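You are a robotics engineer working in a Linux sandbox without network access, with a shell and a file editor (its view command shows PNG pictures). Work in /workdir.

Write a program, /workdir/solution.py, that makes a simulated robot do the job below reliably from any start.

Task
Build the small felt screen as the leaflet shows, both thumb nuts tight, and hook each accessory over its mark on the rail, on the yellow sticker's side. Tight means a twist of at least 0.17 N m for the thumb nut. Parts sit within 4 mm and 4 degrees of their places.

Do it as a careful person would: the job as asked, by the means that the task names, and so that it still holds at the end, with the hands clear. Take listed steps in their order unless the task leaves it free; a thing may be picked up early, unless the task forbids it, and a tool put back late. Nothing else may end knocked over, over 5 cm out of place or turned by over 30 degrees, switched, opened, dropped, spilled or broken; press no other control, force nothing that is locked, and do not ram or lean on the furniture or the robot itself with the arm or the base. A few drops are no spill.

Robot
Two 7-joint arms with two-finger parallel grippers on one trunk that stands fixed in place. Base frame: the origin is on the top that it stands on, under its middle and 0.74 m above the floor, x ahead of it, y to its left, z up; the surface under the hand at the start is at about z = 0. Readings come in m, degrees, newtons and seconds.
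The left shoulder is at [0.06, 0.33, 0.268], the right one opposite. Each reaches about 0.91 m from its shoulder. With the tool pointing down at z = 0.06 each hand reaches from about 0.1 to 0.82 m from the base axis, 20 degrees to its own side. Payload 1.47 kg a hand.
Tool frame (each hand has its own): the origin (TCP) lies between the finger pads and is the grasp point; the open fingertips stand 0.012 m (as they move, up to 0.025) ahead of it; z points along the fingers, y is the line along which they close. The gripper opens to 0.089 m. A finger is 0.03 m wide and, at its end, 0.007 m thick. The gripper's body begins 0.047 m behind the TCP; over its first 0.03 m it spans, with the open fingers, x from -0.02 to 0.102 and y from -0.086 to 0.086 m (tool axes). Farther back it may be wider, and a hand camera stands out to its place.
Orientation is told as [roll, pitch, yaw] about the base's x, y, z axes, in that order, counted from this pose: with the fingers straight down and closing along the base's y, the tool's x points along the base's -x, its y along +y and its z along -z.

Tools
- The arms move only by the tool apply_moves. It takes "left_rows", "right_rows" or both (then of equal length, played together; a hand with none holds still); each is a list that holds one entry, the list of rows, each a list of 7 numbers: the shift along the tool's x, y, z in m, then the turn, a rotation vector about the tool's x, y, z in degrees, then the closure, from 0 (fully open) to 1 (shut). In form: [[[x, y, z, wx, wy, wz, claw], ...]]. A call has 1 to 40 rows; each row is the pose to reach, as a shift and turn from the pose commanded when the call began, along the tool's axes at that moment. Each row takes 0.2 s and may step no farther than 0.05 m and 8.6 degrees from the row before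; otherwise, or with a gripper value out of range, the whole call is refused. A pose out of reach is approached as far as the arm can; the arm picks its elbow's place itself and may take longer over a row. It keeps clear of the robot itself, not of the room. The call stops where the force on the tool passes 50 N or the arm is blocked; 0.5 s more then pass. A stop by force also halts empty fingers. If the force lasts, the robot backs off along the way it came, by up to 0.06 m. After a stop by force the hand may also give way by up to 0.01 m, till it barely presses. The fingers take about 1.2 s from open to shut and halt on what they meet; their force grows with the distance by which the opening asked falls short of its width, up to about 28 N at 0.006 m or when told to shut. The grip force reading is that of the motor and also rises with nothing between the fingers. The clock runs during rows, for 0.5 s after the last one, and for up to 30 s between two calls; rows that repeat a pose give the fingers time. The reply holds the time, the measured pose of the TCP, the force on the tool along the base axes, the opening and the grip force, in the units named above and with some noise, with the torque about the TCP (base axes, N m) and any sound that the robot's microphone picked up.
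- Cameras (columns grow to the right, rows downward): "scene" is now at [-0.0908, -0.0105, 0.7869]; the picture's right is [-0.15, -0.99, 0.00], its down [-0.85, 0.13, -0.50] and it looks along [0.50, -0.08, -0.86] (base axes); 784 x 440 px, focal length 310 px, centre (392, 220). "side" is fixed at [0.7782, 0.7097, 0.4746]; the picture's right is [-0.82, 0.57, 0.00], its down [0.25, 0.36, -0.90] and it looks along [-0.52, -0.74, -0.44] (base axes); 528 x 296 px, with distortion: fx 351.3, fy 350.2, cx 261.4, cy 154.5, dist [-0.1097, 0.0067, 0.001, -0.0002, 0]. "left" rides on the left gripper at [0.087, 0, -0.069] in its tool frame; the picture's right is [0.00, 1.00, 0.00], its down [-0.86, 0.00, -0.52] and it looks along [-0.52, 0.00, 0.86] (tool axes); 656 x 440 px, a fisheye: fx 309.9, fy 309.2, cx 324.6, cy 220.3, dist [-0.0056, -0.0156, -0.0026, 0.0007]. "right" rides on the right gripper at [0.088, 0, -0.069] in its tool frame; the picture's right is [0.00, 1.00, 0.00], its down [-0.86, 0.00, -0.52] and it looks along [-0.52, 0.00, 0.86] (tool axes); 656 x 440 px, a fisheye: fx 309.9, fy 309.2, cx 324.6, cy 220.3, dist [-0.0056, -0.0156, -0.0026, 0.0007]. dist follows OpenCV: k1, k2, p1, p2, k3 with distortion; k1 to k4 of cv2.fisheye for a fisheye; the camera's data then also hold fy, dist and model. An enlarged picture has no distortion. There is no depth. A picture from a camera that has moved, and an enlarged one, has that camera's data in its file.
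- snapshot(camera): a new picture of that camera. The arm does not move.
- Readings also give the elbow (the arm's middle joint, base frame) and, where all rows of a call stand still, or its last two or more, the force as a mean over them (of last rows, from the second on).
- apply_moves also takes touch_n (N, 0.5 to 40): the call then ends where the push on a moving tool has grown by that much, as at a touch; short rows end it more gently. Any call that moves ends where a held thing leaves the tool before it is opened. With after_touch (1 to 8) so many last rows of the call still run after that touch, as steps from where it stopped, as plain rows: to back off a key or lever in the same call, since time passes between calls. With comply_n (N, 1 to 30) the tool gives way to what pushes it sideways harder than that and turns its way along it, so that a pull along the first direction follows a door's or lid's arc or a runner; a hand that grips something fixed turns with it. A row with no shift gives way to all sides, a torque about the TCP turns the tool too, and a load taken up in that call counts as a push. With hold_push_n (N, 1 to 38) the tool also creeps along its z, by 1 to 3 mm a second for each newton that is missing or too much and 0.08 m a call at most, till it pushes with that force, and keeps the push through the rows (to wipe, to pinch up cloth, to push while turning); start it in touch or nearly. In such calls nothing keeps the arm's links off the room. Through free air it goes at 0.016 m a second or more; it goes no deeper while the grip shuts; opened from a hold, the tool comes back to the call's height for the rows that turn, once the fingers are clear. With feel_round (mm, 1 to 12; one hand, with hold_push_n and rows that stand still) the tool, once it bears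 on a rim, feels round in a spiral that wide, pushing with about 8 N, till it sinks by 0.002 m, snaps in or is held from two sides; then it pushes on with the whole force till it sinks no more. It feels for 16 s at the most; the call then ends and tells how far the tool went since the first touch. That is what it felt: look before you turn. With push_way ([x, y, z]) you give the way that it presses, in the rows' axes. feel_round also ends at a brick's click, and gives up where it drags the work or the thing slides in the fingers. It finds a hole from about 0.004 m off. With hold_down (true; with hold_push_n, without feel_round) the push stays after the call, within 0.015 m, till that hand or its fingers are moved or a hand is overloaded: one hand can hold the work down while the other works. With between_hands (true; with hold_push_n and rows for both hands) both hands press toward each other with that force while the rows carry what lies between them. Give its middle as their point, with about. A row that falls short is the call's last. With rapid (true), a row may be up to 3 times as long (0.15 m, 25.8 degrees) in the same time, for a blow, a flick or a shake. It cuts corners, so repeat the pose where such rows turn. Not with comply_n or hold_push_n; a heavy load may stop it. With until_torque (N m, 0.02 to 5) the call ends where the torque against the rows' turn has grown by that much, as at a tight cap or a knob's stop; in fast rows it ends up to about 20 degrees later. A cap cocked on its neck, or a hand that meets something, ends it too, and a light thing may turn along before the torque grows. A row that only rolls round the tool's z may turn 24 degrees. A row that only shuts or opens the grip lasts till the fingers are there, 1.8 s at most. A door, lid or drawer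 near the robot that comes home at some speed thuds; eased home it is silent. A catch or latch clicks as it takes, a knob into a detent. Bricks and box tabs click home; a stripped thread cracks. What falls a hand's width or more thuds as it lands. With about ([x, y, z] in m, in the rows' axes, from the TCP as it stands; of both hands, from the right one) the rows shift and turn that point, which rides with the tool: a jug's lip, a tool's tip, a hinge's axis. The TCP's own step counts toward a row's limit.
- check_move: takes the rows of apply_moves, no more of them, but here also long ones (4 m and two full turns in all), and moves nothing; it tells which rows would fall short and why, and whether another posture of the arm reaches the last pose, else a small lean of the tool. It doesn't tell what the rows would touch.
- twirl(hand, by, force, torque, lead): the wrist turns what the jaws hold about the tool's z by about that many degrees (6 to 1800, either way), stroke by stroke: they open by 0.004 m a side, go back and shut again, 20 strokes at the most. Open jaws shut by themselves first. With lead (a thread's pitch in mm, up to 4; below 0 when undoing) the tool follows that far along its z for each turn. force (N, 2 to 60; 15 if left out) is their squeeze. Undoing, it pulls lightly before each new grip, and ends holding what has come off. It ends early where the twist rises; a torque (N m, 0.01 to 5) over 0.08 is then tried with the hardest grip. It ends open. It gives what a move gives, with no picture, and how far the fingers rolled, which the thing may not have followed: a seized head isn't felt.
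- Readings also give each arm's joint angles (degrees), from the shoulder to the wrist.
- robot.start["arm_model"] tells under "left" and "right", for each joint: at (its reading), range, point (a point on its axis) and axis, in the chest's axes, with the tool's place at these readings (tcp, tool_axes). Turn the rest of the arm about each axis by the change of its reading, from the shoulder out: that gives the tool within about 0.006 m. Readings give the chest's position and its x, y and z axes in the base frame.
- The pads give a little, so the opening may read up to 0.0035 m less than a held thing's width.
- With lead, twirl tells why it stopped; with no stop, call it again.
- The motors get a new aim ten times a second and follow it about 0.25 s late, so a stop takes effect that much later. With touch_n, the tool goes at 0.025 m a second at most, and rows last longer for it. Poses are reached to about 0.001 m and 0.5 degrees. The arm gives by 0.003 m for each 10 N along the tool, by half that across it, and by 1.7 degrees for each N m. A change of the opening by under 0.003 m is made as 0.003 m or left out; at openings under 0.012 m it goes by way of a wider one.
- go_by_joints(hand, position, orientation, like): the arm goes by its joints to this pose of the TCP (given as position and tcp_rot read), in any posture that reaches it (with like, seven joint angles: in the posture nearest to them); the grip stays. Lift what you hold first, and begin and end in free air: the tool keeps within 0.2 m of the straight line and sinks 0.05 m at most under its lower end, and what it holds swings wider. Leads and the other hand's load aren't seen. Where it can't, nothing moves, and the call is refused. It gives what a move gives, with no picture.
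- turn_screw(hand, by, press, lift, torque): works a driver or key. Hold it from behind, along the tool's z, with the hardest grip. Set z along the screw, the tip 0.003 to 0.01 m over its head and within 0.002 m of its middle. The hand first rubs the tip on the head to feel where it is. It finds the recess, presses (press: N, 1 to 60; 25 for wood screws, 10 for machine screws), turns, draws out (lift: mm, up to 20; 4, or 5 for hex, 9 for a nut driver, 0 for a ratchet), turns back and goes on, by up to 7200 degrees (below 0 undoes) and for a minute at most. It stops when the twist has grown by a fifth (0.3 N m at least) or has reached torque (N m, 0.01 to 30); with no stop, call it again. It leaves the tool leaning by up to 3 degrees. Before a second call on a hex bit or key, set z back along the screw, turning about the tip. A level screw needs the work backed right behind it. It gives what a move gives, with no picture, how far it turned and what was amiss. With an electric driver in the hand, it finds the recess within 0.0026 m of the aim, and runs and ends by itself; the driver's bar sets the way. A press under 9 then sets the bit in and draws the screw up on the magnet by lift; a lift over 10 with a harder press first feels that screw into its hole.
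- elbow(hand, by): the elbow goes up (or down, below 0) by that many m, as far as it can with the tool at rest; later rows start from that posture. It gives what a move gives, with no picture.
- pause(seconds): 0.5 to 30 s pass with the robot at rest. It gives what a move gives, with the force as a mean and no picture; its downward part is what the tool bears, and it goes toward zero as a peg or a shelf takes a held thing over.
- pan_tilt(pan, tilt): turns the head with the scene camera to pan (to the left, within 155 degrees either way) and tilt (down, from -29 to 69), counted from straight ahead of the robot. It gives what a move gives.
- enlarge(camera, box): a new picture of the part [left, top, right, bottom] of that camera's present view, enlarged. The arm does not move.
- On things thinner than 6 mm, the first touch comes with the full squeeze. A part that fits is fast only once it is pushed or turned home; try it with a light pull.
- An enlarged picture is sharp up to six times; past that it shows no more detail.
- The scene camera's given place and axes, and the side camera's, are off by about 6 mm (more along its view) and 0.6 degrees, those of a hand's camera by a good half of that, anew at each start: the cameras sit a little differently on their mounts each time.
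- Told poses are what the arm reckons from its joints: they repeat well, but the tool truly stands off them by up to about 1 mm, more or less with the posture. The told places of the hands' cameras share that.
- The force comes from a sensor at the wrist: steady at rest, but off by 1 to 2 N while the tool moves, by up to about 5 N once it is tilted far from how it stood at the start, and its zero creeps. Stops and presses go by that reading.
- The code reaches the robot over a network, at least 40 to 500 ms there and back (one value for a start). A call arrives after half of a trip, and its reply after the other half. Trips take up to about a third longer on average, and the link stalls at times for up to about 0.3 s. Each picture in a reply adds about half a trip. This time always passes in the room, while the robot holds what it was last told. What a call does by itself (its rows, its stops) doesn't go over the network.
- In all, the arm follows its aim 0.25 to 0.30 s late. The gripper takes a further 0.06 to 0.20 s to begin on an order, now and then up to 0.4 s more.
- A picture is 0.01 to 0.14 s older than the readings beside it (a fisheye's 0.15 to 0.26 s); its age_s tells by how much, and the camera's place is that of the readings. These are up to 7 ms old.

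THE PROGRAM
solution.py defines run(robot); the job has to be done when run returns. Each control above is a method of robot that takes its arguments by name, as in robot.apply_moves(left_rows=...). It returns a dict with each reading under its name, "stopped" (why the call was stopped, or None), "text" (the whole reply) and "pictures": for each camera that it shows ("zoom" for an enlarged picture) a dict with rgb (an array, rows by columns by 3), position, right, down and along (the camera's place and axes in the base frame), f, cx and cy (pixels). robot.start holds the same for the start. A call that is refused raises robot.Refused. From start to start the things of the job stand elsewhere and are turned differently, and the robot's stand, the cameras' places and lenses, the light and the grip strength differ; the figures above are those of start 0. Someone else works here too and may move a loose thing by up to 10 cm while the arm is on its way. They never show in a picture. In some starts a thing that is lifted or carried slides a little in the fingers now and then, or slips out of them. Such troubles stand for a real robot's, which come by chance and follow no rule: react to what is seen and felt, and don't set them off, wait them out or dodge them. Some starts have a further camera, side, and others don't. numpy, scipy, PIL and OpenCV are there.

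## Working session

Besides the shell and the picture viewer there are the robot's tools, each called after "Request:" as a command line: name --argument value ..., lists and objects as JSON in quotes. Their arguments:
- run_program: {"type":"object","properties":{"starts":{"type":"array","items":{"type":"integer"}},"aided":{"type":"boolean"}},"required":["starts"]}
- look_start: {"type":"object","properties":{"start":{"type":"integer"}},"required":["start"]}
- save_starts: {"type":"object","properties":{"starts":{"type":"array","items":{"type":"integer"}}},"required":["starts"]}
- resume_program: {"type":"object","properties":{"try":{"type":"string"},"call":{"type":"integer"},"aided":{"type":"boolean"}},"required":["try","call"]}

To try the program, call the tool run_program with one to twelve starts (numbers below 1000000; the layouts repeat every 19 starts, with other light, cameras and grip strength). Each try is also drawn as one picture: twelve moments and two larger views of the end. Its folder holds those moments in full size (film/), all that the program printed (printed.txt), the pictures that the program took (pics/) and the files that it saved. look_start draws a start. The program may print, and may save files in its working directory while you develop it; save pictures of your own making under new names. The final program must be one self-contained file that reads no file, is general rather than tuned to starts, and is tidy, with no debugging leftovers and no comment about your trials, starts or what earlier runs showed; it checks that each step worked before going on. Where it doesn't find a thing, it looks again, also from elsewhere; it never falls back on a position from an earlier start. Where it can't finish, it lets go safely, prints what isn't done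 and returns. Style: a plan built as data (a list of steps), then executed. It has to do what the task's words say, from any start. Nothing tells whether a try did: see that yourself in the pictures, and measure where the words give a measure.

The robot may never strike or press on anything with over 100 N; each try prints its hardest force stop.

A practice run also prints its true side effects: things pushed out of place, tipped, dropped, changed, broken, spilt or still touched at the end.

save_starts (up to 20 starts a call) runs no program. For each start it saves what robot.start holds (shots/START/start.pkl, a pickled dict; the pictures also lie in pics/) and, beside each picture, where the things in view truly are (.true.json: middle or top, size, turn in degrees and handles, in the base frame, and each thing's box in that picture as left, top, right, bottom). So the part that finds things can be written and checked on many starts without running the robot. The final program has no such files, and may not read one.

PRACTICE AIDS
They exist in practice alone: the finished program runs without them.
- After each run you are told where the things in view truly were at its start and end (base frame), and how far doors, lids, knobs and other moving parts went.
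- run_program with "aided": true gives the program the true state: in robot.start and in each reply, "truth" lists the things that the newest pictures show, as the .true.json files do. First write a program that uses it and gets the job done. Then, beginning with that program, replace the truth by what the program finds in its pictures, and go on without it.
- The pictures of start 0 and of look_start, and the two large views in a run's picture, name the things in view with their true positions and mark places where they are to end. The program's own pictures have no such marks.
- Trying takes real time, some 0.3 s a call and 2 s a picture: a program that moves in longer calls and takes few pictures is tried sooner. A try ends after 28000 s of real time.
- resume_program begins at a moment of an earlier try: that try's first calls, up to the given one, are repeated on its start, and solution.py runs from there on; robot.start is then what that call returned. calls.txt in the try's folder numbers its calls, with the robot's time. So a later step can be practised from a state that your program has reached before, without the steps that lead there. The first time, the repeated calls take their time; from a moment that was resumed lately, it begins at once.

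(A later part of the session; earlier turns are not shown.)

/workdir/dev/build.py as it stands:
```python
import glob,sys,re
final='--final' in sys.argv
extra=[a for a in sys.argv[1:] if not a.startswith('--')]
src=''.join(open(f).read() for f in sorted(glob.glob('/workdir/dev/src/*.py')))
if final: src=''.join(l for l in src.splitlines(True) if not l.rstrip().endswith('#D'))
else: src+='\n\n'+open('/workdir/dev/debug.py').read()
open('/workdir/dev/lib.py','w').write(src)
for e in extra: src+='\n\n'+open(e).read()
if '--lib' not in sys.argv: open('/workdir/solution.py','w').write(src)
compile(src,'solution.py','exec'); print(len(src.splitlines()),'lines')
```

```bash
cd /workdir && cat dev/src/70_job.py dev/src/80_run.py; cat dev/x4.py
```

```text
# ---------------------------------------------------------------- setting the parts into the screen

POST_TOP, STUD_TOP = 165 * MM, 188 * MM
ACROSS = [(0, 0), (0, 1), (0, -1), (0, 2), (0, -2)]
AROUND = [(0, 0), *((1.8 * np.cos(angle), 1.8 * np.sin(angle)) for angle in np.arange(6) * np.pi / 3)]
TIGHT = 0.25


def on_screen(x, z):
    """A pose in the plane of the screen, from mm along the foot and above the table."""
    return frame(x * MM, 12.5 * MM, z * MM)


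class Fitter(Handler):
    """The ways in which parts go in. Each takes the arm that holds the part over its place, that
    place in the foot's axes and the kind of part that it goes onto. built maps the parts that
    are in to their places."""

    def __init__(self, robot):
        super().__init__(robot)
        self.built = self.group_of(self.things["foot"])

    @property
    def foot(self):
        return self.things["foot"].pose

    def locate_screen(self, pictures, pivot):
        """Brings the screen's pose up to date."""
        shape = self.group_shape(self.built)
        pose = fit(pictures, shape, level(self.foot), (2, 2, 0.6, 0.08, 0.08, 0.2), 3 * MM, level(self.foot) @ pivot)
        rating = rate(pictures, shape, pose)
        log("screen", rating, show(inverse(self.foot @ pivot) @ pose @ pivot), "z", (pose @ pivot - pivot)[2, 3] * 1e3)  #D
        dump("screen", pictures[0], (shape, pose))  #D
        if rating < 0.4:
            rating, pose = max((rating, pose), self.best_match(pictures, shape, level(self.foot), 25 * MM, 6),
                               key=lambda match: match[0])
        if rating < 0.2:
            self.things["foot"].lost = True
            raise Mishap("the screen is not where it was")
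        self.set_group(self.built, pose)

    def measure(self, arm, onto, mouths):
        """Looks at the load and at the mouths (poses in the foot's axes) that it has to enter.

        Gives the foot's pose as told by the parts round the mouths, which have a little play.
        """
        pivot = frame(*np.mean([mouth[:3, 3] for mouth in mouths], axis=0))
        pictures = [arm.photograph(self.covers, (self.foot @ mouth)[:3, 3], 45 * MM) for mouth in mouths]
        pictures.append(arm.photograph(self.covers))
        self.check_hold(arm, pictures)
        self.locate_screen(pictures, pivot)
        parts = {name: place for name, place in self.built.items() if onto in name
                 and (onto != "post" or any(abs(place[0, 3] - mouth[0, 3]) < 0.02 for mouth in mouths))}
        pose = fit(pictures, self.group_shape(parts), self.foot, (0.8, 0.8, 0.3, 0.3, 0.15, 0.2), 2 * MM, self.foot @ pivot)
        log("site", show(inverse(self.foot @ pivot) @ pose @ pivot))  #D
        dump("site", pictures[0], (self.group_shape(parts), pose))  #D
        return frame(*(pose @ pivot)[:3, 3], heading(pose)) @ inverse(pivot)

    def line_up(self, arm, place, onto, mouth, heights):
        """Comes down over the place by stages, measuring at each; gives what measure gives."""
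        site = self.foot
        for height in heights:
            arm.steer(raised(site @ place, height) @ inverse(arm.hold), arm.hold[:3, 3], 4 * MM, touch_n=5)
            site = self.measure(arm, onto, [frame(*place[:2, 3], mouth)])
        return site

    def press_home(self, arm, goal, force=4, slack=2.5 * MM):
        """Lowers the load till it bears, and tells whether it then is as low as the goal."""
        def left_over():
            return (arm.pose @ arm.hold - goal)[2, 3]

        arm.move(raised(arm.aim, -left_over() - 4 * MM), 1 * MM, rest=0, touch_n=force)
        log("home", show(inverse(goal) @ arm.pose @ arm.hold), arm.force, bool(arm.reply["stopped"]))  #D
        if slack < left_over() < slack + 9 * MM:
            self.check_hold(arm, [arm.photograph(self.covers)])
        return left_over() < slack

    def feel_in(self, arm, goal, slack=2.5 * MM):
        """Lowers the load into its opening, feeling round where it bears on the rim."""
        for width in (2, 3, 4, None):
            if self.press_home(arm, goal, 4 if width == 2 else 7, slack):
                return
            if width:
                arm.play(np.zeros((3, 6)), hold_push_n=8, feel_round=width)
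                log("felt", arm.reply.get("the %s tool went since the first touch" % arm.side))  #D
        raise Setback(f"the {arm.load.name} does not go in")

    def peck(self, arm, pose, point, offsets):
        """Lowers the load's point into an opening whose mouth it touches at the pose, trying
        one offset (mm, in the foot's axes) after the other. Gives the shift that let it in."""
        point = carry(arm.hold, point)
        for offset in offsets:
            shift = self.foot[:3, :2] @ offset * MM
            arm.steer(raised(shifted(pose, shift), 2.5 * MM) @ inverse(arm.hold), point, rest=3, touch_n=3)
            free, above = arm.force[2], arm.aim
            for step in range(1, 7):
                arm.move(raised(above, -1.1 * MM * step), rest=3)
                if arm.force[2] - free > 0.6:
                    break
            log("peck", offset, "at", (carry(arm.pose, point) - carry(pose @ inverse(arm.hold), point)) @ self.foot[:3, :3] * 1e3, arm.force[2] - free, arm.reply[arm.side + "_torque"])  #D
            if arm.force[2] - free <= 0.6:
                return shift
            arm.reach(above, 2 * MM)
        raise Setback(f"the {arm.load.name} does not go in")

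    def look_past(self, arm, place, mouth):
        """Holds a long part beside the posts, so that it doesn't hide them, and measures there."""
        ahead = np.sign((place @ inverse(arm.hold))[0, 0])
        for along, across in itertools.product((0.08, 0.03, -0.02), np.array([0.05, -0.05]) * np.sign(self.foot[0, 1])):
            hand = self.foot @ frame(ahead * along, across, STUD_TOP + 25 * MM) @ level(place) @ inverse(arm.hold)
            if any(gap > 8 * MM for _, gap, _ in self.routes(arm, hand)):
                self.travel(arm, hand)
                return self.measure(arm, "post", [on_screen(side * 150, mouth / MM) for side in (ahead, -ahead)])
        raise Setback(f"the {arm.side} hand's camera cannot see the posts")

    def level_on(self, arm, perch):
        """Presses a long part lightly onto the posts, which levels it and tells how high it hangs."""
        arm.reach(raised(perch, 38 * MM) @ inverse(arm.hold), 8 * MM)
        arm.move(raised(perch, 16 * MM) @ inverse(arm.hold), 3 * MM, touch_n=4)
        touched = arm.move(raised(perch, -5 * MM) @ inverse(arm.hold), 1 * MM, rest=0, touch_n=5)
        held = arm.pose @ arm.hold
        log("NOTE " * int(abs(held[2, 3] - perch[2, 3]) > 2 * MM) + "perch", show(inverse(perch) @ held), arm.force, bool(touched))  #D
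        if not touched:
            raise Setback(f"the {arm.load.name} does not bear on the posts")
        arm.hold = inverse(arm.pose) @ level(held, perch[2, 3])
        arm.rise(9 * MM, 3 * MM)

    def lower_by_ends(self, arm, place, mouth, perch, half, inset, offsets):
        """Brings a long part down between or onto the posts, slanted so that one end goes in
        before the other. Shifted by perch, it would bear on both. Gives its pose when it is home."""
        site = self.look_past(arm, place, mouth)
        entry = site @ level(place, mouth)
        self.level_on(arm, entry @ perch)
        near = np.sign(inverse(arm.hold)[0, 0])
        end = np.array([near * half, 0, 0])
        slant = frame(*end) @ frame(pitch=near * 1.8) @ frame(*-end)
        self.peck(arm, entry @ frame(-near * inset) @ slant, end, offsets)
        second = entry @ frame(0.6 * near * inset) @ slant
        shift = self.peck(arm, raised(second, entry[2, 3] - carry(second, -end)[2]), -end, offsets)
        arm.reach(raised(shifted(entry, shift / 2), -9 * MM) @ inverse(arm.hold), 1 * MM, touch_n=5)
        return site @ place

    def plant(self, arm, place, onto):
        """Sets a post into its socket."""
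        goal = self.line_up(arm, place, onto, 32 * MM, (45 * MM, 29 * MM)) @ place
        arm.steer(raised(goal, 24.5 * MM) @ inverse(arm.hold), arm.hold[:3, 3], touch_n=4)
        self.feel_in(arm, goal)

    def slide_in(self, arm, place, _):
        """Slides a panel down the posts' grooves."""
        goal = self.lower_by_ends(arm, place, POST_TOP, frame(y=7 * MM), 0.142, 2 * MM, ACROSS)
        arm.move(raised(goal, 8 * MM) @ inverse(arm.hold), 3 * MM, touch_n=6)
        if not self.press_home(arm, goal):
            raise Setback(f"the {arm.load.name} sticks")

    def lay_on(self, arm, place, _):
        """Lays the rail over the posts' studs."""
        goal = self.lower_by_ends(arm, place, STUD_TOP, frame(10 * MM), 0.15, 0, AROUND)
        if not self.press_home(arm, goal, slack=4 * MM):
            raise Setback("the rail sticks")

    def screw_on(self, arm, place, onto):
        """Sets a thumb nut on its stud, runs it down and tightens it."""
        goal = self.line_up(arm, place, onto, STUD_TOP, (32 * MM, 17 * MM)) @ place
        arm.steer(raised(goal, 11.5 * MM) @ inverse(arm.hold), arm.hold[:3, 3], touch_n=3)
        self.feel_in(arm, goal, 7 * MM)
        nut, arm.load = arm.load, None
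        nut.pose, rolled = goal, 0.0
        for _ in range(5):
            stopped = arm.call("twirl", hand=arm.side, by=1800, torque=TIGHT, lead=1.0)
            rolled += arm.reply.get("fingers rolled", 0.0)
            arm.closure = 1 - (25 + 12) * MM / FULL_OPENING
            log("twirl", rolled, stopped, show(inverse(goal) @ arm.pose @ FINGERS_DOWN), arm.width)  #D
            if "torque" in (stopped or ""):
                return
            arm.move(frame(*goal[:2, 3], arm.pose[2, 3], heading(arm.pose @ FINGERS_DOWN)) @ FINGERS_DOWN, 1 * MM)
        raise Setback(f"the {nut.name} does not get tight")

    def hook_on(self, arm, place, onto):
        """Hangs an accessory on the rail: its back goes against the rail, then its hook down over it."""
        clear = STUD_TOP + 12 * MM - place[2, 3]
        site = self.line_up(arm, place @ frame(y=-8 * MM), onto, 179 * MM, (clear, 40 * MM))
        goal = site @ place
        arm.reach(raised(goal @ frame(y=-4 * MM), 21 * MM) @ inverse(arm.hold), 3 * MM, touch_n=4)
        for push in (1.3 * MM, 2.6 * MM, 0):
            arm.move(raised(goal @ frame(y=push), 19 * MM) @ inverse(arm.hold), 1 * MM, rest=2)
            log("against", arm.force)  #D
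            if self.press_home(arm, goal, slack=4 * MM):
                return
            arm.rise(5 * MM, 2 * MM)
        raise Setback(f"the {arm.load.name} does not go over the rail")


# ---------------------------------------------------------------- the job

@dataclass
class Step:
    """A kind of part, the way it goes in, its place on the foot, and the kind of part it goes onto."""
    part: str
    method: object
    place: np.ndarray
    onto: str

    def __str__(self):
        return f"{self.part} at {self.place[0, 3] / MM:+.0f} mm along the foot"


PLAN = [
    Step("post", Fitter.plant, on_screen(-150, 10), "foot"),
    Step("post", Fitter.plant, on_screen(150, 10), "foot"),
    Step("grey panel", Fitter.slide_in, on_screen(0, 32), "post"),
    Step("blue panel", Fitter.slide_in, on_screen(0, 98), "post"),
    Step("rail", Fitter.lay_on, on_screen(0, 165), "post"),
    Step("nut", Fitter.screw_on, on_screen(-150, 179), "post"),
    Step("nut", Fitter.screw_on, on_screen(150, 179), "post"),
    Step("card pocket", Fitter.hook_on, on_screen(-32, 114), "rail"),
    Step("pen cup", Fitter.hook_on, on_screen(-96, 89), "rail"),
    Step("headset hook", Fitter.hook_on, on_screen(96, 109), "rail"),
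    Step("clip dish", Fitter.hook_on, on_screen(32, 129), "rail"),
]
ATTEMPTS = 7


class Builder(Fitter):
    """Carries out steps, and sets things right after a setback."""

    def parts_for(self, step):
        return [thing for thing in self.things.values()
                if thing.name.endswith(step.part) and thing.name not in self.built]

    def goals(self, step, thing):
        return [self.foot @ step.place @ frame(yaw=turn) for turn in thing.turns]

    def finished_screen(self):
        return [(thing.shape, self.foot @ step.place) for step in PLAN for thing in self.parts_for(step)[:1]]

    def find_lost(self, step):
        """Looks for what is lost, and gives the parts that would do for the step."""
        for group in list(self.groups):
            thing = self.things[leader(group)]
            if thing.lost and not any(arm.load is thing for arm in self.arms):
                self.locate(group, thing.rests if len(group) == 1 else [frame()])
        things = [thing for thing in self.parts_for(step) if thing.pose is not None]
        if self.foot is None or not things:
            raise Mishap(f"the {'screen' if self.foot is None else step.part} is not to be seen")
        return things

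    def put_aside(self, arm):
        """Sets the load on a free spot of the table, as nearly upright as the grip allows."""
        obstacles = self.obstacles()
        for rest in arm.load.rests:
            if tilt(rest @ inverse(arm.hold)) > 110:
                for spot in self.free_spots(arm.load, rest, arm.pose[:3, 3], self.finished_screen())[:400]:
                    if self.effort(arm, spot @ inverse(arm.hold), arm.width + 13 * MM, obstacles) < 3:
                        return self.set_down(arm, spot)
        raise Setback(f"there is no room to put the {arm.load.name} down")

    def detour(self, step, thing):
        """The easiest way to move the thing to a spot from which it is easy to fit, or else to
        one where it lies more nearly upright."""
        middle = (thing.pose + self.foot @ step.place)[:3, 3] / 2
        for rest in thing.rests:
            if (tilt(rest) == 0 or tilt(rest) < tilt(thing.pose) - 30) and thing.usable_grips([thing.pose, rest]):
                spots = (spot for spot in self.free_spots(thing, rest, middle, self.finished_screen())[:120:3]
                         if tilt(rest) or self.choose(thing, spot, self.goals(step, thing), True).cost < 4)
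                choice = self.choose(thing, thing.pose, list(itertools.islice(spots, 12)), False)
                if choice.arm:
                    return choice
        return Choice()

    def fetch(self, step):
        """Takes the step's part, and gives the arm that holds it. A part that can't be fitted with
        any grip that reaches it is first set down elsewhere or turned upright."""
        for _ in range(5):
            things = self.find_lost(step)
            direct = cheapest(self.choose(thing, thing.pose, self.goals(step, thing), True) for thing in things)
            detour = cheapest(self.detour(step, thing) for thing in things if direct.cost > 6)
            if detour.cost + 4 < direct.cost:
                self.take(detour)
                self.set_down(detour.arm, detour.goal)
            elif direct.arm:
                self.take(direct)
                return direct.arm
            else:
                lift = cheapest(self.choose(thing, thing.pose, [raised(thing.pose, 0.1)], False)
                                for thing in things if tilt(thing.pose) > 45)
                if not lift.arm:
                    break
                self.take(lift)
                self.hand_over(lift.arm)
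                self.put_aside(self.other(lift.arm))
        raise Setback(f"the {step.part} is out of reach")

    def confirm(self, arm, thing, step):
        """Checks by picture that the part sits at its place, and counts it as built if so."""
        self.regroup(thing, self.built, step.place)
        thing.pose = self.foot @ step.place
        pictures = self.close_views(arm, thing, heading(arm.pose @ FINGERS_DOWN))
        self.locate_screen(pictures, step.place)
        place = self.foot @ step.place
        pivot = place @ frame(*thing.sights.mean(0))
        pose = fit(pictures, thing.shape, place, (2, 2, 0.7, 3, 1, 1), 4 * MM, pivot)
        rating, offset = rate(pictures, thing.shape, pose), thing.offset(pose, place, thing.sights)
        log("CONFIRM", thing.name, rating, offset * 1e3, show(inverse(pivot) @ pose @ inverse(place) @ pivot))  #D
        for picture in pictures: dump("confirm", picture, (thing.shape, pose))  #D
        if rating < 0.45 or offset > 2.5 * MM:
            raise self.lose(thing, "does not sit at its place")

    def attempt(self, step, tries):
        arm = next((arm for arm in self.arms if arm.load), None)
        if arm and (tries % 2 == 0 or self.things["foot"].lost or tilt(inverse(arm.hold)) < 149):
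            self.put_aside(arm)
            arm = None
        arm = arm or self.fetch(step)
        thing, obstacles = arm.load, self.obstacles()
        rise = self.free_height(carry(self.foot @ step.place, thing.shape.skin), obstacles)
        goal = min(self.goals(step, thing), key=lambda goal: self.effort(
            arm, goal @ inverse(arm.hold), arm.width + 13 * MM, obstacles, rise + 20 * MM))
        self.travel(arm, raised(goal @ inverse(arm.hold), rise))
        thing.pose = goal
        step.method(self, arm, inverse(self.foot) @ goal, step.onto)
        self.release(arm)
        self.confirm(arm, thing, step)

    def back_off(self):
        """Lifts a hand that is low clear, with its load if it has one."""
        for arm in self.arms:
            if arm.pose[2, 3] < 0.3 or (arm.closure == 1 and not arm.load):
                (self.withdraw if arm.load else self.release)(arm)

    def perform(self, step):
        """Tries a step till it works, and tells whether it did."""
        for tries in range(ATTEMPTS):
            try:
                if tries:
                    self.back_off()
                self.attempt(step, tries)
                return True
            except Setback as setback:
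                print(f"{step}: {setback}")
                log("SETBACK", str(step), str(setback))  #D
                if self.last_try and not isinstance(setback, Mishap):
                    thing, arm, hand = self.last_try
                    self.failures[thing, arm].append(hand)
        return False

    def finish(self):
        """Frees both hands and takes them out of the way."""
        for arm in self.arms:
            for action in (self.free_hand, self.park):
                try:
                    action(arm)
                except Setback as setback:
                    print(setback)

    def free_hand(self, arm):
        if arm.load:
            self.withdraw(arm)
            self.put_aside(arm)
        elif arm.pose[2, 3] < 0.3:
            self.release(arm)


def run(robot):
    builder, to_do = Builder(robot), list(PLAN)
    try:
        builder.survey()
        while to_do and builder.perform(to_do[0]):
            to_do.pop(0)
    except Setback as setback:
        print(setback)
    builder.finish()
    for step in to_do:
        print(f"not done: {step}")
def run(robot):
    b, resumed = begin(Builder, robot)
    watch(robot.start, 0)
    try:
        if not resumed:
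            b.survey(); checkpoint(b, "survey")
        for k, step in enumerate(PLAN):
            if k < len(b.built) - 1: continue
            if not b.perform(step): break
            checkpoint(b, "step%d" % k)
        else:
            for arm in b.arms: b.park(arm)
    except Setback as e:
        log("SETBACK final", str(e))
    evaluate(b)
```

```bash
cd /workdir && cat dev/debug.py dev/mock.py dev/m1.py dev/sum.py; cat dev/ed.py; cat dev/lg.sh
```

```text
DEBUG = {"n": 0, "robot": None, "pics": True}
def overlay(picture, items, gamma=0.7):
    im = (255 * np.clip(picture.rgb / picture.white.mean() * 0.7, 0, 1) ** gamma).astype(np.uint8)[:, :, ::-1].copy()
    for k, (shape, pose) in enumerate(items):
        pts, off, lev, dis, _ = picture.match_edges(shape, pose, 1.2 * MM)
        slack = max(0.5 * MM, 0.8 * picture.pixel_size(pose[:3, 3]))
        for u, o, d in zip(picture.project(pts), off, dis):
            cv2.circle(im, (int(u[0] * 16), int(u[1] * 16)), 14, (0, 200, 0) if abs(o) < slack and d > .25 else (0, 0, 255), -1, cv2.LINE_AA, 4)
    return im
def dump(tag, picture, *items):
    DEBUG["n"] += 1
    if DEBUG["pics"]:
        cv2.imwrite("dbg_%03d_%s.jpg" % (DEBUG["n"], tag.replace(" ", "_")), overlay(picture, items), [1, 88])
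def show(pose):
    e = Rotation.from_matrix(pose[:3, :3]).as_euler("xyz", degrees=True)
    return "(%.1f %.1f %.1f | %.2f %.2f %.2f)" % (*(pose[:3, 3] * 1e3), *e)
def log(*a, level=1):
    a = [float(x) if isinstance(x, np.floating) else x for x in a]
    if level <= DEBUG.get("level", 2):
        print(*[(np.round(x, 4 if np.ndim(x) == 0 and abs(x) < .1 else 2).tolist() if isinstance(x, (np.ndarray, float, np.floating, tuple)) else x) for x in a], file=open('log.txt', 'a'))


class Counting:
    """dev: counts calls so that a checkpoint knows its call number"""
    def __init__(self, robot, n=0):
        self._r, self.n = robot, n
        self.start, self.Refused = robot.start, robot.Refused
    def __getattr__(self, name):
        f = getattr(self._r, name)
        def call(**k):
            self.n += 1
            r = f(**k)
            watch(r, self.n)
            return r
        return call
def checkpoint(b, tag):
    import pickle
    state = dict(n=b.robot.n, things={k: t.pose for k, t in b.things.items()},
                 arms=[dict(mount=a.mount, aim=a.aim, closure=a.closure, hold=a.hold, load=a.load and a.load.name, reply={k: v for k, v in a.reply.items() if k not in ("pictures",)}) for a in b.arms],
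                 start=DEBUG["start"], groups=b.groups, lost={k: t.lost for k, t in b.things.items()})
    pickle.dump(state, open("ck_%s.pkl" % tag.replace(" ", "_"), "wb")); log("CHECKPOINT", tag, "call", b.robot.n)
def begin(cls, robot):
    """dev: a fresh worker, or one restored from /workdir/dev/resume.txt"""
    import pickle, os
    path = open("/workdir/dev/resume.txt").read().strip() if os.path.exists("/workdir/dev/resume.txt") else ""
    r = Counting(robot)
    if not path:
        DEBUG["start"] = robot.start
        return cls(r), False
    st = pickle.load(open("/workdir/" + path, "rb"))
    r.start = DEBUG["start"] = st["start"]; r.n = st["n"]
    b = cls(r)
    for k, p in st["things"].items(): b.things[k].pose = p
    for a, d in zip(b.arms, st["arms"]):
        a.read(d["reply"]); a.mount, a.aim, a.closure, a.hold = d["mount"], d["aim"], d["closure"], d["hold"]
        a.load = d["load"] and b.things[d["load"]]
    b.groups = st["groups"]; b.built = b.group_of(b.things["foot"])
    for k, v in st["lost"].items(): b.things[k].lost = v
    return b, True


def watch(r, n):
    """dev: logs every change of a true pose that comes with a picture"""
    if not r.get("pictures"): return
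    seen = DEBUG.setdefault("seen", {})
    DEBUG["last"] = r.get("truth") or []
    for t in r.get("truth") or []:
        if t["name"] == "leaflet" and DEBUG["n"]: continue
        old = seen.setdefault(t["name"], [])
        now = np.r_[np.array(t["centre"]) * 1e3, t["yaw"], t["tilt"]]
        if not any(np.abs(now - o)[:3].max() < 1.5 and abs(wrap(now[3] - o[3])) < 1.5 + 999 * ("nut" in t["name"]) and abs(now[4] - o[4]) < 1.5 for o in old):
            log("  TRUE" if len(old) < 1 + ("post" in t["name"][-4:] or "nut" in t["name"]) else " TRUE", t["name"], now.astype(int), "call", n)
            old.append(now)


def evaluate(b):
    r = b.robot
    if not DEBUG["start"].get("truth"): return
    found = []
    for camera in ("scene", "left", "right"):
        if camera == "scene": r.pan_tilt(pan=0, tilt=58)
        for t in r.snapshot(camera=camera).get("truth") or []:
            if not any(t["name"] == o["name"] and t["centre"] == o["centre"] for o in found): found.append(t)
    foot = next(t for t in found if t["name"] == "screen foot")
    base = frame(*foot["centre"][:2], 0, foot["yaw"])
    if b.foot is not None and abs(wrap(heading(b.foot) - foot["yaw"])) < 1: base = frame(*foot["centre"][:2], 0, heading(b.foot))
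    want = {"grooved post": (150, 12.5, 99), "grey felt panel": (0, 12.5, 65), "blue felt panel": (0, 12.5, 131), "top rail": (0, 12.5, 172), "thumb nut": (150, 12.5, 190),
            "pen cup": (-96, -8, 135.5), "card pocket": (-32, -3, 148), "clip dish": (32, -11, 155.5), "headset hook": (96, -11.5, 145.5)}
    out, count = [], 0
    for t in found:
        if t["name"] in want:
            c = carry(inverse(base), t["centre"]) * 1e3
            w = np.array(want[t["name"]], float)
            if w[0] == 150: w[0] *= np.sign(c[0])
            yaw = wrap(t["yaw"] - foot["yaw"])
            yaw = 0 if "nut" in t["name"] else yaw if w[1] < 0 else wrap(2 * yaw) / 2
            d = c - w
            good = np.linalg.norm(d) < 4 and abs(yaw) < 4 and t["tilt"] <= 4
            count += good
            out.append("%s%s %.0f,%.0f,%.0f y%.0f t%.0f" % ("" if good else "BAD ", t["name"].split()[-1 if "panel" not in t["name"] else 0], *d, yaw, t["tilt"]))
    log("EVAL", "%d/11" % count, "; ".join(out))


def off_truth(thing, pose):
    """dev: truth minus estimate of the thing's middle, in its own axes"""
    corners = thing.shape.corners()
    middle = carry(pose, (corners.min(0) + corners.max(0)) / 2)
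    word = thing.name.split()[0 if "panel" in thing.name else -1]
    near = sorted((t for t in DEBUG.get("last", []) if word in t["name"] and "holder" not in t["name"]), key=lambda t: lengths(t["centre"] - middle))
    if not near: return ""
    d = (near[0]["centre"] - middle) @ pose[:3, :3] * 1e3
    return "%strue-est %.1f %.1f %.1f tilt %d/%.1f" % ("OFF " * int(np.abs(d).max() > 2.5), *d, near[0]["tilt"], np.degrees(np.arccos(min(1, pose[2, 2]))))


def stash(tag, picture, **more):
    """dev: keeps a picture with its calibrated camera for offline work"""
    import pickle
    data = dict(rgb=picture.rgb.astype(np.uint8), f=picture.focal[0], fy=picture.focal[1], cx=picture.centre[0] + .5, cy=picture.centre[1] + .5)
    if picture.fisheye is not None: data.update(model="fisheye", dist=picture.fisheye)
    hand = picture.covers()[0]
    pickle.dump(dict(tag=tag, data=data, eye=picture.eye, hand=hand[1], truth=DEBUG.get("last"), **more), open("stash.pkl", "ab"))
"""kinematic mock: plans the whole job on the true poses, no vision"""
import sys,pickle,json,glob,time,os; sys.path.insert(0,'/workdir/dev')
import lib
from lib import *
LOG=[]
def mlog(*a,level=1): LOG.append(' '.join(str(np.round(x,3).tolist() if isinstance(x,(np.ndarray,float)) else x) for x in a))
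lib.log=mlog; lib.dump=lambda *a:None; lib.print=lambda *a:None
lib.fit=lambda pictures,shape,guess,*a,**k:guess
lib.rate=lambda *a:1.0
class Fake:
    class Refused(Exception): pass
    def __init__(s,start):
        s.start=start; s.ch={k:Chain(start,k) for k in('left','right')}
        s.j={k:np.array(start[k+'_joint angles'],float) for k in s.ch}; s.w={k:.0888 for k in s.ch}; s.n=0; s.b=None; s.path=0
    def reply(s,stopped=None):
        s.n+=1; r={'stopped':stopped,'fingers rolled':2100}
        for k in s.ch:
            p=s.ch[k].tool_poses(s.j[k])[0]
            r.update({k+'_position':p[:3,3],k+'_tcp_rot':Rotation.from_matrix((p@FINGERS_DOWN)[:3,:3]).as_euler('xyz',degrees=True),k+'_joint angles':s.j[k],k+'_force':[0,0,0],k+'_torque':[0,0,0],k+'_width':s.w[k]})
        return r
    def track(s,k,pose):
        c=s.ch[k]; j=s.j[k].copy()
        for _ in range(4):
            links=c.links(j)[0]; tool=links[6]@c.tool
            ax=np.einsum('jab,jb->ja',links[:,:3,:3],c.axes); pt=np.einsum('jab,jb->ja',links[:,:3,:3],c.points)+links[:,:3,3]
            e=np.r_[pose[:3,3]-tool[:3,3],.2*Rotation.from_matrix(pose[:3,:3]@tool[:3,:3].T).as_rotvec()]
            J=np.c_[np.cross(ax,tool[:3,3]-pt),.2*ax].T
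            j=np.clip(j+np.degrees(J.T@np.linalg.solve(J@J.T+1e-6*np.eye(6),e)),c.limits[:,0],c.limits[:,1])
        s.j[k]=j
    def apply_moves(s,**kw):
        k='left' if 'left_rows' in kw else 'right'; rows=kw[k+'_rows'][0]; p0=s.ch[k].tool_poses(s.j[k])[0]
        caller=sys._getframe(4).f_code.co_name
        touch=caller in('level_on','press_home','set_down') and kw.get('touch_n') and sys._getframe(3).f_locals.get('rest')==0
        arm=next(a for a in s.b.arms if a.side==k)
        for r in rows[::3]+rows[-1:]: s.track(k,arm.aim@nudge(np.r_[r[:3],np.radians(r[3:6])]))
        if touch: s.track(k,raised(s.ch[k].tool_poses(s.j[k])[0],4*MM))
        s.w[k]=(s.w[k] if arm.load else s.b.choice.grip.width) if rows[-1][6]==1 else (1-rows[-1][6])*.0888
        return s.reply('touch' if touch else None)
    def go_by_joints(s,hand,like,**k): s.j[hand]=np.array(like); return s.reply()
    def twirl(s,hand,**k): s.w[hand]=.036; return s.reply('rose to the torque')
Arm.photograph=lambda *a,**k:None
class Dry(Builder):
    def best_match(s,pictures,shape,guess,*a,**k): return 1.0,guess
    def grasp(s,arm,thing,grip): s.choice=Choice(grip=grip); Builder.grasp(arm,thing,grip)
    def inspect(s,group,guess,rests,distance): s.set_group(group,guess); return True
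def layout(n):
    start=pickle.load(open('/workdir/shots/%d/start.pkl'%n,'rb')); T=[]
    for f in glob.glob('/workdir/shots/%d/pics/*.true.json'%n):
        for t in json.load(open(f))['things']:
            if not any(t['name']==o['name'] and t['centre']==o['centre'] for o in T): T.append(t)
    r=Fake(start); b=r.b=Dry(r)
    foot=next(t for t in T if t['name']=='screen foot')
    for t in sorted(T,key=lambda t:lengths(np.array(t['centre'][:2])-(.4,0))):
        name={'screen foot':'foot','grooved post':'post','grey felt panel':'grey panel','blue felt panel':'blue panel','top rail':'rail','thumb nut':'nut'}.get(t['name'],t['name'])
        th=next((x for x in b.things.values() if x.name.endswith(name) and x.pose is None),None)
        if th is None: continue
        c=th.shape.corners(); mid=(c.min(0)+c.max(0))/2*(1,1,0)
        th.pose=frame(*t['centre'][:2],.012 if name in('post','grey panel','blue panel') else 0,t['yaw']+90*(name=='panel holder'))@frame(*-mid)
    for a in b.arms: a.rise(SAFE_HEIGHT-a.pose[2,3],20*MM)
    return b
def one(n,prepare=None):
    LOG.clear(); t=time.process_time(); b=layout(n); done=0
    miss=[k for k,x in b.things.items() if x.pose is None]
    for k,step in enumerate(PLAN):
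        if prepare: prepare(b,k,step)
        if not b.perform(step): break
        done+=1
    takes=[l.split() for l in LOG if l.startswith('TAKE')]
    out='%2d %s %3.0fs %s '%(n,'ok' if done==11 else 'FAIL %d'%done,time.process_time()-t,miss or '')+' '.join('%s%s:%s'%(t[2][:2],t[3][0],t[4][:3]) if t[1]!='rail' else 'ra%s:%s'%(t[2][0],t[3][:3]) for t in takes)
    out+=''.join('\n      '+l[:120] for l in [l for l in LOG if l.startswith('SETBACK')][:3])
    open('/tmp/mock_%d.txt'%n,'w').write('\n'.join(LOG))
    return out
if __name__=='__main__':
    from multiprocessing import Pool
    os.chdir('/tmp')
    for o in Pool(2).imap(one,[int(x) for x in sys.argv[1:]] or range(19)): print(o,flush=True)
from mock import *
def why(b,arm,postures,opening=None,but=()):
    skin=gripper_shape(round(opening or arm.width,3)).skin
    if arm.load and not opening: skin=np.vstack([skin,carry(arm.hold,arm.load.shape.skin)])
    pts,limbs=carry_all(arm.chain.tool_poses(postures),skin),arm.chain.limbs(postures)
    out={}
    for t in b.standing(but):
        o=Obstacles().add_thing(t.shape,t.pose); out[t.name]=o.distance(pts); out[t.name+'/L']=o.distance(*limbs)
    B=b.body[arm]
    for k in range(len(B.radii)):
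        o=Obstacles(); o.poses,o.halves,o.radii=B.poses[k:k+1],B.halves[k:k+1],B.radii[k:k+1]; out['body%d'%k]=o.distance(pts); out['body%d/L'%k]=o.distance(*limbs)
    out['all']=b.clearance(arm,postures,b.obstacles(but),opening,not opening)
    return [(k,int(v*1e3)) for k,v in sorted(out.items(),key=lambda x:x[1])[:3]]
orig=Bench.travel
def travel(s,arm,goal):
    try: orig(s,arm,goal)
    except Setback:
        print('FAIL',arm.side,show(goal),arm.joints.round(),'load',arm.load and arm.load.name)
        for end in arm.chain.postures(goal):
            print(' end',end.round(),why(s,arm,end))
            for h in (.22,.3,.38):
                stops=[arm.joints,s.overhead(arm,arm.joints,h,0),s.overhead(arm,end,h,0),end]
                print('   ',h,[why(s,arm,np.linspace(a,b,20))[:2] for a,b in zip(stops,stops[1:])])
        raise SystemExit
Bench.travel=travel
if __name__=='__main__': print(one(int(sys.argv[1])))
import sys,glob,re
for d in sorted(glob.glob('/workdir/runs/%s_*'%sys.argv[1]),key=lambda d:int(d.split('start')[-1])):
    L=open(d+'/log.txt').read().splitlines()
    print('==',d.split('/')[-1], [l for l in L if l.startswith('CHECKPOINT')][-1:] )
    takes=[l.split() for l in L if l.startswith('TAKE')]
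    print('  takes',' '.join('%s%s:%s'%(t[2][:2],t[3][0],t[4][:3]) if t[1]!='rail' else 'ra%s:%s'%(t[2][0],t[3][:3]) for t in takes))
    c=[re.match(r'CONFIRM (.*?) ([0-9.]+) ([0-9.]+)',l).groups() for l in L if l.startswith('CONFIRM')]
    if c: print('  confirm',' '.join('%.2f/%.1f'%(float(x[1]),float(x[2])) for x in c))
    n=0
    for l in L:
        if (re.match('SETBACK|SLIPPED|felt|NOTE',l) or 'OFF true' in l) and n<8: print('  ',re.sub(r' at \S+ mm along the foot',':',l)[:150]); n+=1
        if l.startswith('EVAL'): print('  ',l if len(sys.argv)>2 else l[:11]+(' '.join(x for x in l[11:].split(';') if 'BAD' in x) if int(l[5:].split('/')[0])>6 else ''))
import glob
def F(k): return glob.glob('/workdir/dev/src/%s*'%k)[0] if '/' not in k else k
def sub(p,old,new):
    p=F(p); s=open(p).read(); assert s.count(old)==1,(p,old,s.count(old)); open(p,'w').write(s.replace(old,new))
def between(p,a,b,new):
    p=F(p); s=open(p).read(); i=s.index(a); j=s.index(b,i) if b else len(s); open(p,'w').write(s[:i]+new+s[j:])
#!/bin/bash
# usage: lg.sh run [from-pattern]
f=$(ls -d /workdir/runs/$1* | head -1)/log.txt
grep -vE "^  |^travel " $f | sed -E 's/stopped in row ([0-9]+) \((left|right) hand\): /STOP\1 /; s/the force on the tool changed by as much as was asked.*/touch/; s/; the commanded pose is now the measured one//; s/, /,/g' | sed -n "/${2:-.}/,\$p" | cut -c1-${3:-220}
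```

```bash
cd /workdir && python3 dev/build.py dev/x4.py && cat dev/resume.txt
```

```text
2118 lines
```

Request:
run_program --starts '[3,15,4]' --aided true

```text
start 3: the program ran to its end; ended at 3168 s after 1546 calls; force stops 0; side effects: none; picture: runs/028_start3/film.png
truly, at the start (base frame, m): screen foot middle [0.28, -0.033, 0.016], turned -94.0 degrees; grooved post middle [0.359, -0.45, 0.101], turned -59.0 degrees; grooved post middle [0.419, -0.415, 0.101], turned -59.0 degrees; grey felt panel middle [0.305, -0.294, 0.045], turned -1.0 degrees; blue felt panel middle [0.306, -0.246, 0.045], turned -1.0 degrees; top rail middle [0.433, -0.036, 0.007], turned -91.0 degrees; pen cup middle [0.4, 0.192, 0.047], turned -36.0 degrees; card pocket middle [0.532, 0.366, 0.034], turned -173.0 degrees; clip dish middle [0.4, 0.388, 0.027], turned 157.0 degrees; headset hook middle [0.505, 0.02, 0.037], turned 11.0 degrees; thumb nut middle [0.145, 0.288, 0.011], turned 39.0 degrees; thumb nut middle [0.136, 0.096, 0.011], turned -179.0 degrees; panel holder middle [0.305, -0.27, 0.014], turned -91.0 degrees; post holder middle [0.389, -0.433, 0.014], turned -59.0 degrees; leaflet middle [0.644, -0.006, 0.133], turned -88.0 degrees
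truly, at the end (base frame, m): screen foot middle [0.28, -0.033, 0.016], turned -94.0 degrees; grooved post middle [0.281, -0.183, 0.099], turned 86.0 degrees; grooved post middle [0.303, 0.116, 0.099], turned 85.0 degrees; grey felt panel middle [0.292, -0.034, 0.065], turned -94.0 degrees; blue felt panel middle [0.292, -0.034, 0.131], turned -94.0 degrees; top rail middle [0.293, -0.033, 0.172], turned -94.0 degrees; pen cup middle [0.4, 0.192, 0.047], turned -36.0 degrees; card pocket middle [0.532, 0.366, 0.034], turned -173.0 degrees; clip dish middle [0.4, 0.388, 0.027], turned 157.0 degrees; headset hook middle [0.505, 0.02, 0.037], turned 11.0 degrees; thumb nut middle [0.145, 0.288, 0.011], turned 39.0 degrees; thumb nut middle [0.303, 0.116, 0.19], turned 63.0 degrees
nut at +150 mm along the foot: the left arm was stopped (out of reach)
nut at +150 mm along the foot: the left arm was stopped (out of reach)
nut at +150 mm along the foot: the left arm was stopped (out of reach)
nut at +150 mm along the foot: the left hand fell short (out of reach)
nut at +150 mm along the foot: the left arm was stopped (out of reach)
nut at +150 mm along the foot: there is no free way for the left hand
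nut at +150 mm along the foot: the left arm was stopped (out of reach)

start 15: the program ran to its end; ended at 2716 s after 1359 calls; force stops 0; side effects: none; picture: runs/028_start15/film.png
truly, at the start (base frame, m): screen foot middle [0.302, -0.214, 0.016], turned -86.0 degrees; grooved post middle [0.241, -0.636, 0.101], turned -107.0 degrees; grooved post middle [0.308, -0.657, 0.101], turned -107.0 degrees; grey felt panel middle [0.445, -0.532, 0.045], turned -4.0 degrees; blue felt panel middle [0.449, -0.484, 0.045], turned -4.0 degrees; top rail middle [0.422, -0.259, 0.007], turned -90.0 degrees; pen cup middle [0.421, 0.028, 0.047], turned -171.0 degrees; card pocket middle [0.487, -0.066, 0.034], turned -42.0 degrees; clip dish middle [0.092, -0.148, 0.027], turned 128.0 degrees; headset hook middle [0.151, 0.059, 0.037], turned -135.0 degrees; thumb nut middle [0.334, 0.009, 0.011], turned 118.0 degrees; thumb nut middle [0.398, -0.045, 0.011], turned 14.0 degrees; panel holder middle [0.447, -0.508, 0.014], turned -94.0 degrees; leaflet middle [0.672, -0.235, 0.133], turned -90.0 degrees; post holder middle [0.275, -0.647, 0.014], turned -107.0 degrees
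truly, at the end (base frame, m): screen foot middle [0.302, -0.214, 0.016], turned -86.0 degrees; grooved post middle [0.303, -0.063, 0.099], turned -87.0 degrees; grooved post middle [0.326, -0.362, 0.099], turned -87.0 degrees; grey felt panel middle [0.315, -0.212, 0.065], turned -86.0 degrees; blue felt panel middle [0.315, -0.212, 0.131], turned -86.0 degrees; top rail middle [0.315, -0.212, 0.172], turned 94.0 degrees; pen cup middle [0.29, -0.118, 0.135], turned -86.0 degrees; card pocket middle [0.299, -0.18, 0.148], turned -86.0 degrees; clip dish middle [0.295, -0.245, 0.155], turned -86.0 degrees; headset hook middle [0.3, -0.308, 0.145], turned -86.0 degrees; thumb nut middle [0.303, -0.063, 0.19], turned 159.0 degrees; thumb nut middle [0.326, -0.362, 0.19], turned -5.0 degrees; post holder middle [0.275, -0.647, 0.014], turned -107.0 degrees

start 4: the program ran to its end; ended at 616 s after 396 calls; force stops 0; side effects: none; picture: runs/028_start4/film.png
truly, at the start (base frame, m): screen foot middle [0.207, -0.043, 0.016], turned 119.0 degrees; grooved post middle [0.365, -0.422, 0.101], turned -103.0 degrees; grooved post middle [0.433, -0.438, 0.101], turned -103.0 degrees; grey felt panel middle [0.482, -0.326, 0.045], turned 16.0 degrees; blue felt panel middle [0.469, -0.28, 0.045], turned 16.0 degrees; top rail middle [0.389, 0.043, 0.007], turned -93.0 degrees; pen cup middle [0.307, 0.288, 0.047], turned 118.0 degrees; card pocket middle [0.131, 0.198, 0.034], turned -174.0 degrees; clip dish middle [0.426, 0.413, 0.027], turned -7.0 degrees; headset hook middle [0.468, 0.216, 0.037], turned -149.0 degrees; thumb nut middle [0.45, -0.054, 0.011], turned 105.0 degrees; thumb nut middle [0.501, 0.046, 0.011], turned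 127.0 degrees; leaflet middle [0.648, 0.084, 0.133], turned -90.0 degrees; panel holder middle [0.476, -0.303, 0.014], turned -74.0 degrees; post holder middle [0.399, -0.43, 0.014], turned -103.0 degrees
truly, at the end (base frame, m): screen foot middle [0.207, -0.043, 0.016], turned 119.0 degrees; grooved post middle [0.123, 0.082, 0.099], turned -61.0 degrees; grooved post middle [0.269, -0.18, 0.099], turned -61.0 degrees; grey felt panel middle [0.197, -0.049, 0.065], turned 119.0 degrees; blue felt panel middle [0.196, -0.05, 0.131], turned 119.0 degrees; top rail middle [0.389, 0.043, 0.007], turned -93.0 degrees; pen cup middle [0.307, 0.288, 0.047], turned 118.0 degrees; card pocket middle [0.131, 0.198, 0.034], turned -174.0 degrees; clip dish middle [0.426, 0.413, 0.027], turned -7.0 degrees; headset hook middle [0.468, 0.216, 0.037], turned -149.0 degrees; thumb nut middle [0.45, -0.054, 0.011], turned 105.0 degrees; thumb nut middle [0.501, 0.046, 0.011], turned 127.0 degrees; leaflet middle [0.648, 0.084, 0.133], turned -90.0 degrees
blue panel at +0 mm along the foot: the blue panel does not sit at its place
blue panel at +0 mm along the foot: the blue panel is out of reach
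blue panel at +0 mm along the foot: the blue panel is out of reach
blue panel at +0 mm along the foot: the blue panel is out of reach
blue panel at +0 mm along the foot: the blue panel is out of reach
blue panel at +0 mm along the foot: the blue panel is out of reach
blue panel at +0 mm along the foot: the blue panel is out of reach
```

```bash
cd /workdir && python3 dev/sum.py 028; dev/lg.sh 028_start4 "TAKE blue" 200 | head -60
```

```text
== 028_start3 ['CHECKPOINT step5 call 1412']
  takes por:0.0 por:0.0 pal:0.5 par:3.5 ral:0.5 nur:1.6 nul:6.8 nul:10. nul:14. nul:17. nul:18. nul:20. nul:23.
  confirm 0.82/0.5 0.76/0.3 0.92/1.4 1.00/0.9 0.97/1.2 0.96/0.2
   INSPECT card pocket 0.29 (527.6 350.4 -0.1 | 0.01 0.00 178.54) of [0.28999999165534973, 0.20000000298023224] OFF true-est -4.0 -0.0 0.1 tilt 0/0.0
   INSPECT card pocket 0.43 (536.1 353.4 0.2 | 2.20 -2.65 7.70) of [0.23000000417232513, 0.28999999165534973, 0.23000000417232513, 0.18000000715255737, 0
   INSPECT card pocket 0.45 (535.8 352.7 0.4 | 1.73 -2.23 7.43) of [0.23999999463558197, 0.2800000011920929, 0.25, 0.23000000417232513, 0.259999990463256
   NOTE hop refused left (151.2 284.8 71.0 | 180.00 45.01 -30.00)
   SETBACK nut: the left arm was stopped (out of reach)
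   NOTE hop refused left (151.1 284.9 71.0 | 179.99 45.02 -30.00)
   SETBACK nut: the left arm was stopped (out of reach)
   NOTE hop refused left (151.2 284.9 71.0 | 179.99 45.03 -30.00)
   EVAL 6/11 p
== 028_start4 ['CHECKPOINT step2 call 313']
  takes por:0.0 por:1.0 par:0.0 par:0.0
  confirm 0.95/0.2 0.93/0.3 1.00/0.6 1.00/4.5
   NOTE perch (-0.5 -0.6 4.1 | 0.18 0.02 -0.20) [1.0, -0.3, 0.3] True
   SETBACK blue panel: the blue panel does not sit at its place
   INSPECT blue panel 0.84 (206.9 -69.2 4.8 | 90.00 0.01 119.69) of [0.58, 0.28, 0.84, 0.3, 0.46, 0.22] OFF true-est 22.0 126.2 -33.0 tilt 0/90.0
   SETBACK blue panel: the blue panel is out of reach
   SETBACK blue panel: the blue panel is out of reach
   SETBACK blue panel: the blue panel is out of reach
   SETBACK blue panel: the blue panel is out of reach
   SETBACK blue panel: the blue panel is out of reach
   EVAL 4/11 p
== 028_start15 ['CHECKPOINT step10 call 1351']
  takes por:0.0 por:0.0 par:0.2 par:0.0 rar:0.5 nur:1.7 nur:3.3 por:1.3 cul:1.3 hor:1.3 dir:5.6
  confirm 0.87/0.5 0.69/0.2 0.89/0.8 1.00/0.4 0.96/1.2 0.98/0.3 0.91/1.0 0.81/0.6 0.69/0.8 0.53/1.7 0.74/0.4
   NOTE slide second post 12.6 (3.0 -0.5 -5.8 | -0.21 -0.16 0.98) OFF true-est -2.9 0.1 7.3 tilt 0/0.4
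   hold 0.75 (3.0 -0.5 -5.8 | -0.21 -0.16 0.98) sag 5.95 OFF true-est -2.9 0.1 7.3 tilt 0/0.4
   hold 0.74 (-0.4 0.0 -0.0 | -0.01 0.09 0.15) sag 0.87 OFF true-est -2.2 0.3 6.9 tilt 0/0.4
   felt [0.0001, -0.0008, -0.0218]
   felt [-0.0002, -0.0018, -0.0033]
   EVAL 11/11 
TAKE blue panel right 0.0042 (0.0 0.0 63.0 | 180.00 0.00 -0.00)
match 0.77 (468.9 -279.8 11.4 | -0.01 0.00 16.05) moved (-0.4 -0.2 -0.6 | -0.02 -0.03 0.21)
last look 1.0 (-0.0 -0.1 0.0 | 0.00 0.00 -0.19) true-est 0.0 -0.1 0.6 tilt 0/0.0
 TRUE blue felt panel [201,45,247,119,0] call 339
hold 1.0 (0.0 -0.0 0.0 | 0.01 -0.01 0.02) sag 0.0 true-est -0.2 0.2 0.4 tilt 0/0.1
screen 0.71 (0.6 0.9 -0.6 | -0.13 -0.07 -0.07) z -0.53
site (0.0 -0.1 0.0 | -0.16 -0.13 -0.04)
perch (-0.1 -0.7 0.2 | 0.20 -0.00 -0.02) [0.5,0.0,0.8] True
peck [0,0] at [0.07,0.14,-3.5] -0.11 [0.01,0.11,0.01]
peck [0,0] at [-0.34,0.61,-4.07] 0.43 [0.0,0.07,0.02]
home (-1.0 0.2 -0.7 | -0.10 -0.00 -0.02) [0.5,-0.3,0.5] True
 TRUE blue felt panel [196,-50,131,119,0] call 368
screen 0.83 (-0.9 -0.7 0.8 | 0.12 0.14 0.11) z 0.24
CONFIRM blue panel 1.0 4.51 (-0.3 0.4 0.6 | -0.33 1.54 -0.52)
SETBACK blue panel at +0 mm along the foot the blue panel does not sit at its place
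match 0.69 (206.7 -43.0 0.1 | 0.05 0.01 119.29) moved (0.4 0.4 -0.1 | -0.02 -0.02 0.04)
INSPECT foot 0.69 (206.7 -43.0 0.1 | 0.05 0.01 119.29) of [0.69,0.61] true-est -0.1 -0.3 -1.1 tilt 0/0.1
match 0.58 (196.0 -49.5 97.5 | 0.07 0.02 119.05) moved (-0.0 0.5 -0.8 | -0.00 -0.00 -0.21)
match 0.28 (188.4 45.2 0.0 | -0.00 0.00 118.86) moved (-8.0 94.4 0.0 | -0.00 0.00 118.86)
match 0.84 (206.9 -69.2 4.8 | 90.00 0.01 119.69) moved (10.4 0.3 52.9 | -179.99 60.31 -179.98)
INSPECT blue panel 0.84 (206.9 -69.2 4.8 | 90.00 0.01 119.69) of [0.58,0.28,0.84,0.3,0.46,0.22] OFF true-est 22.0 126.2 -33.0 tilt 0/90.0
SETBACK blue panel at +0 mm along the foot the blue panel is out of reach
SETBACK blue panel at +0 mm along the foot the blue panel is out of reach
SETBACK blue panel at +0 mm along the foot the blue panel is out of reach
SETBACK blue panel at +0 mm along the foot the blue panel is out of reach
SETBACK blue panel at +0 mm along the foot the blue panel is out of reach
SETBACK blue panel at +0 mm along the foot the blue panel is out of reach
EVAL 4/11 post 0,-0,-0 y0 t0; post 0,0,-0 y0 t0; grey -0,-1,-0 y0 t0; blue -1,1,-0 y0 t0; BAD rail -14,-213,-165 y-32 t0; BAD cup 336,-241,-89 y-1 t0; BAD pocket 279,-49,-114 y67 t0; BAD dish 259,-403
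```

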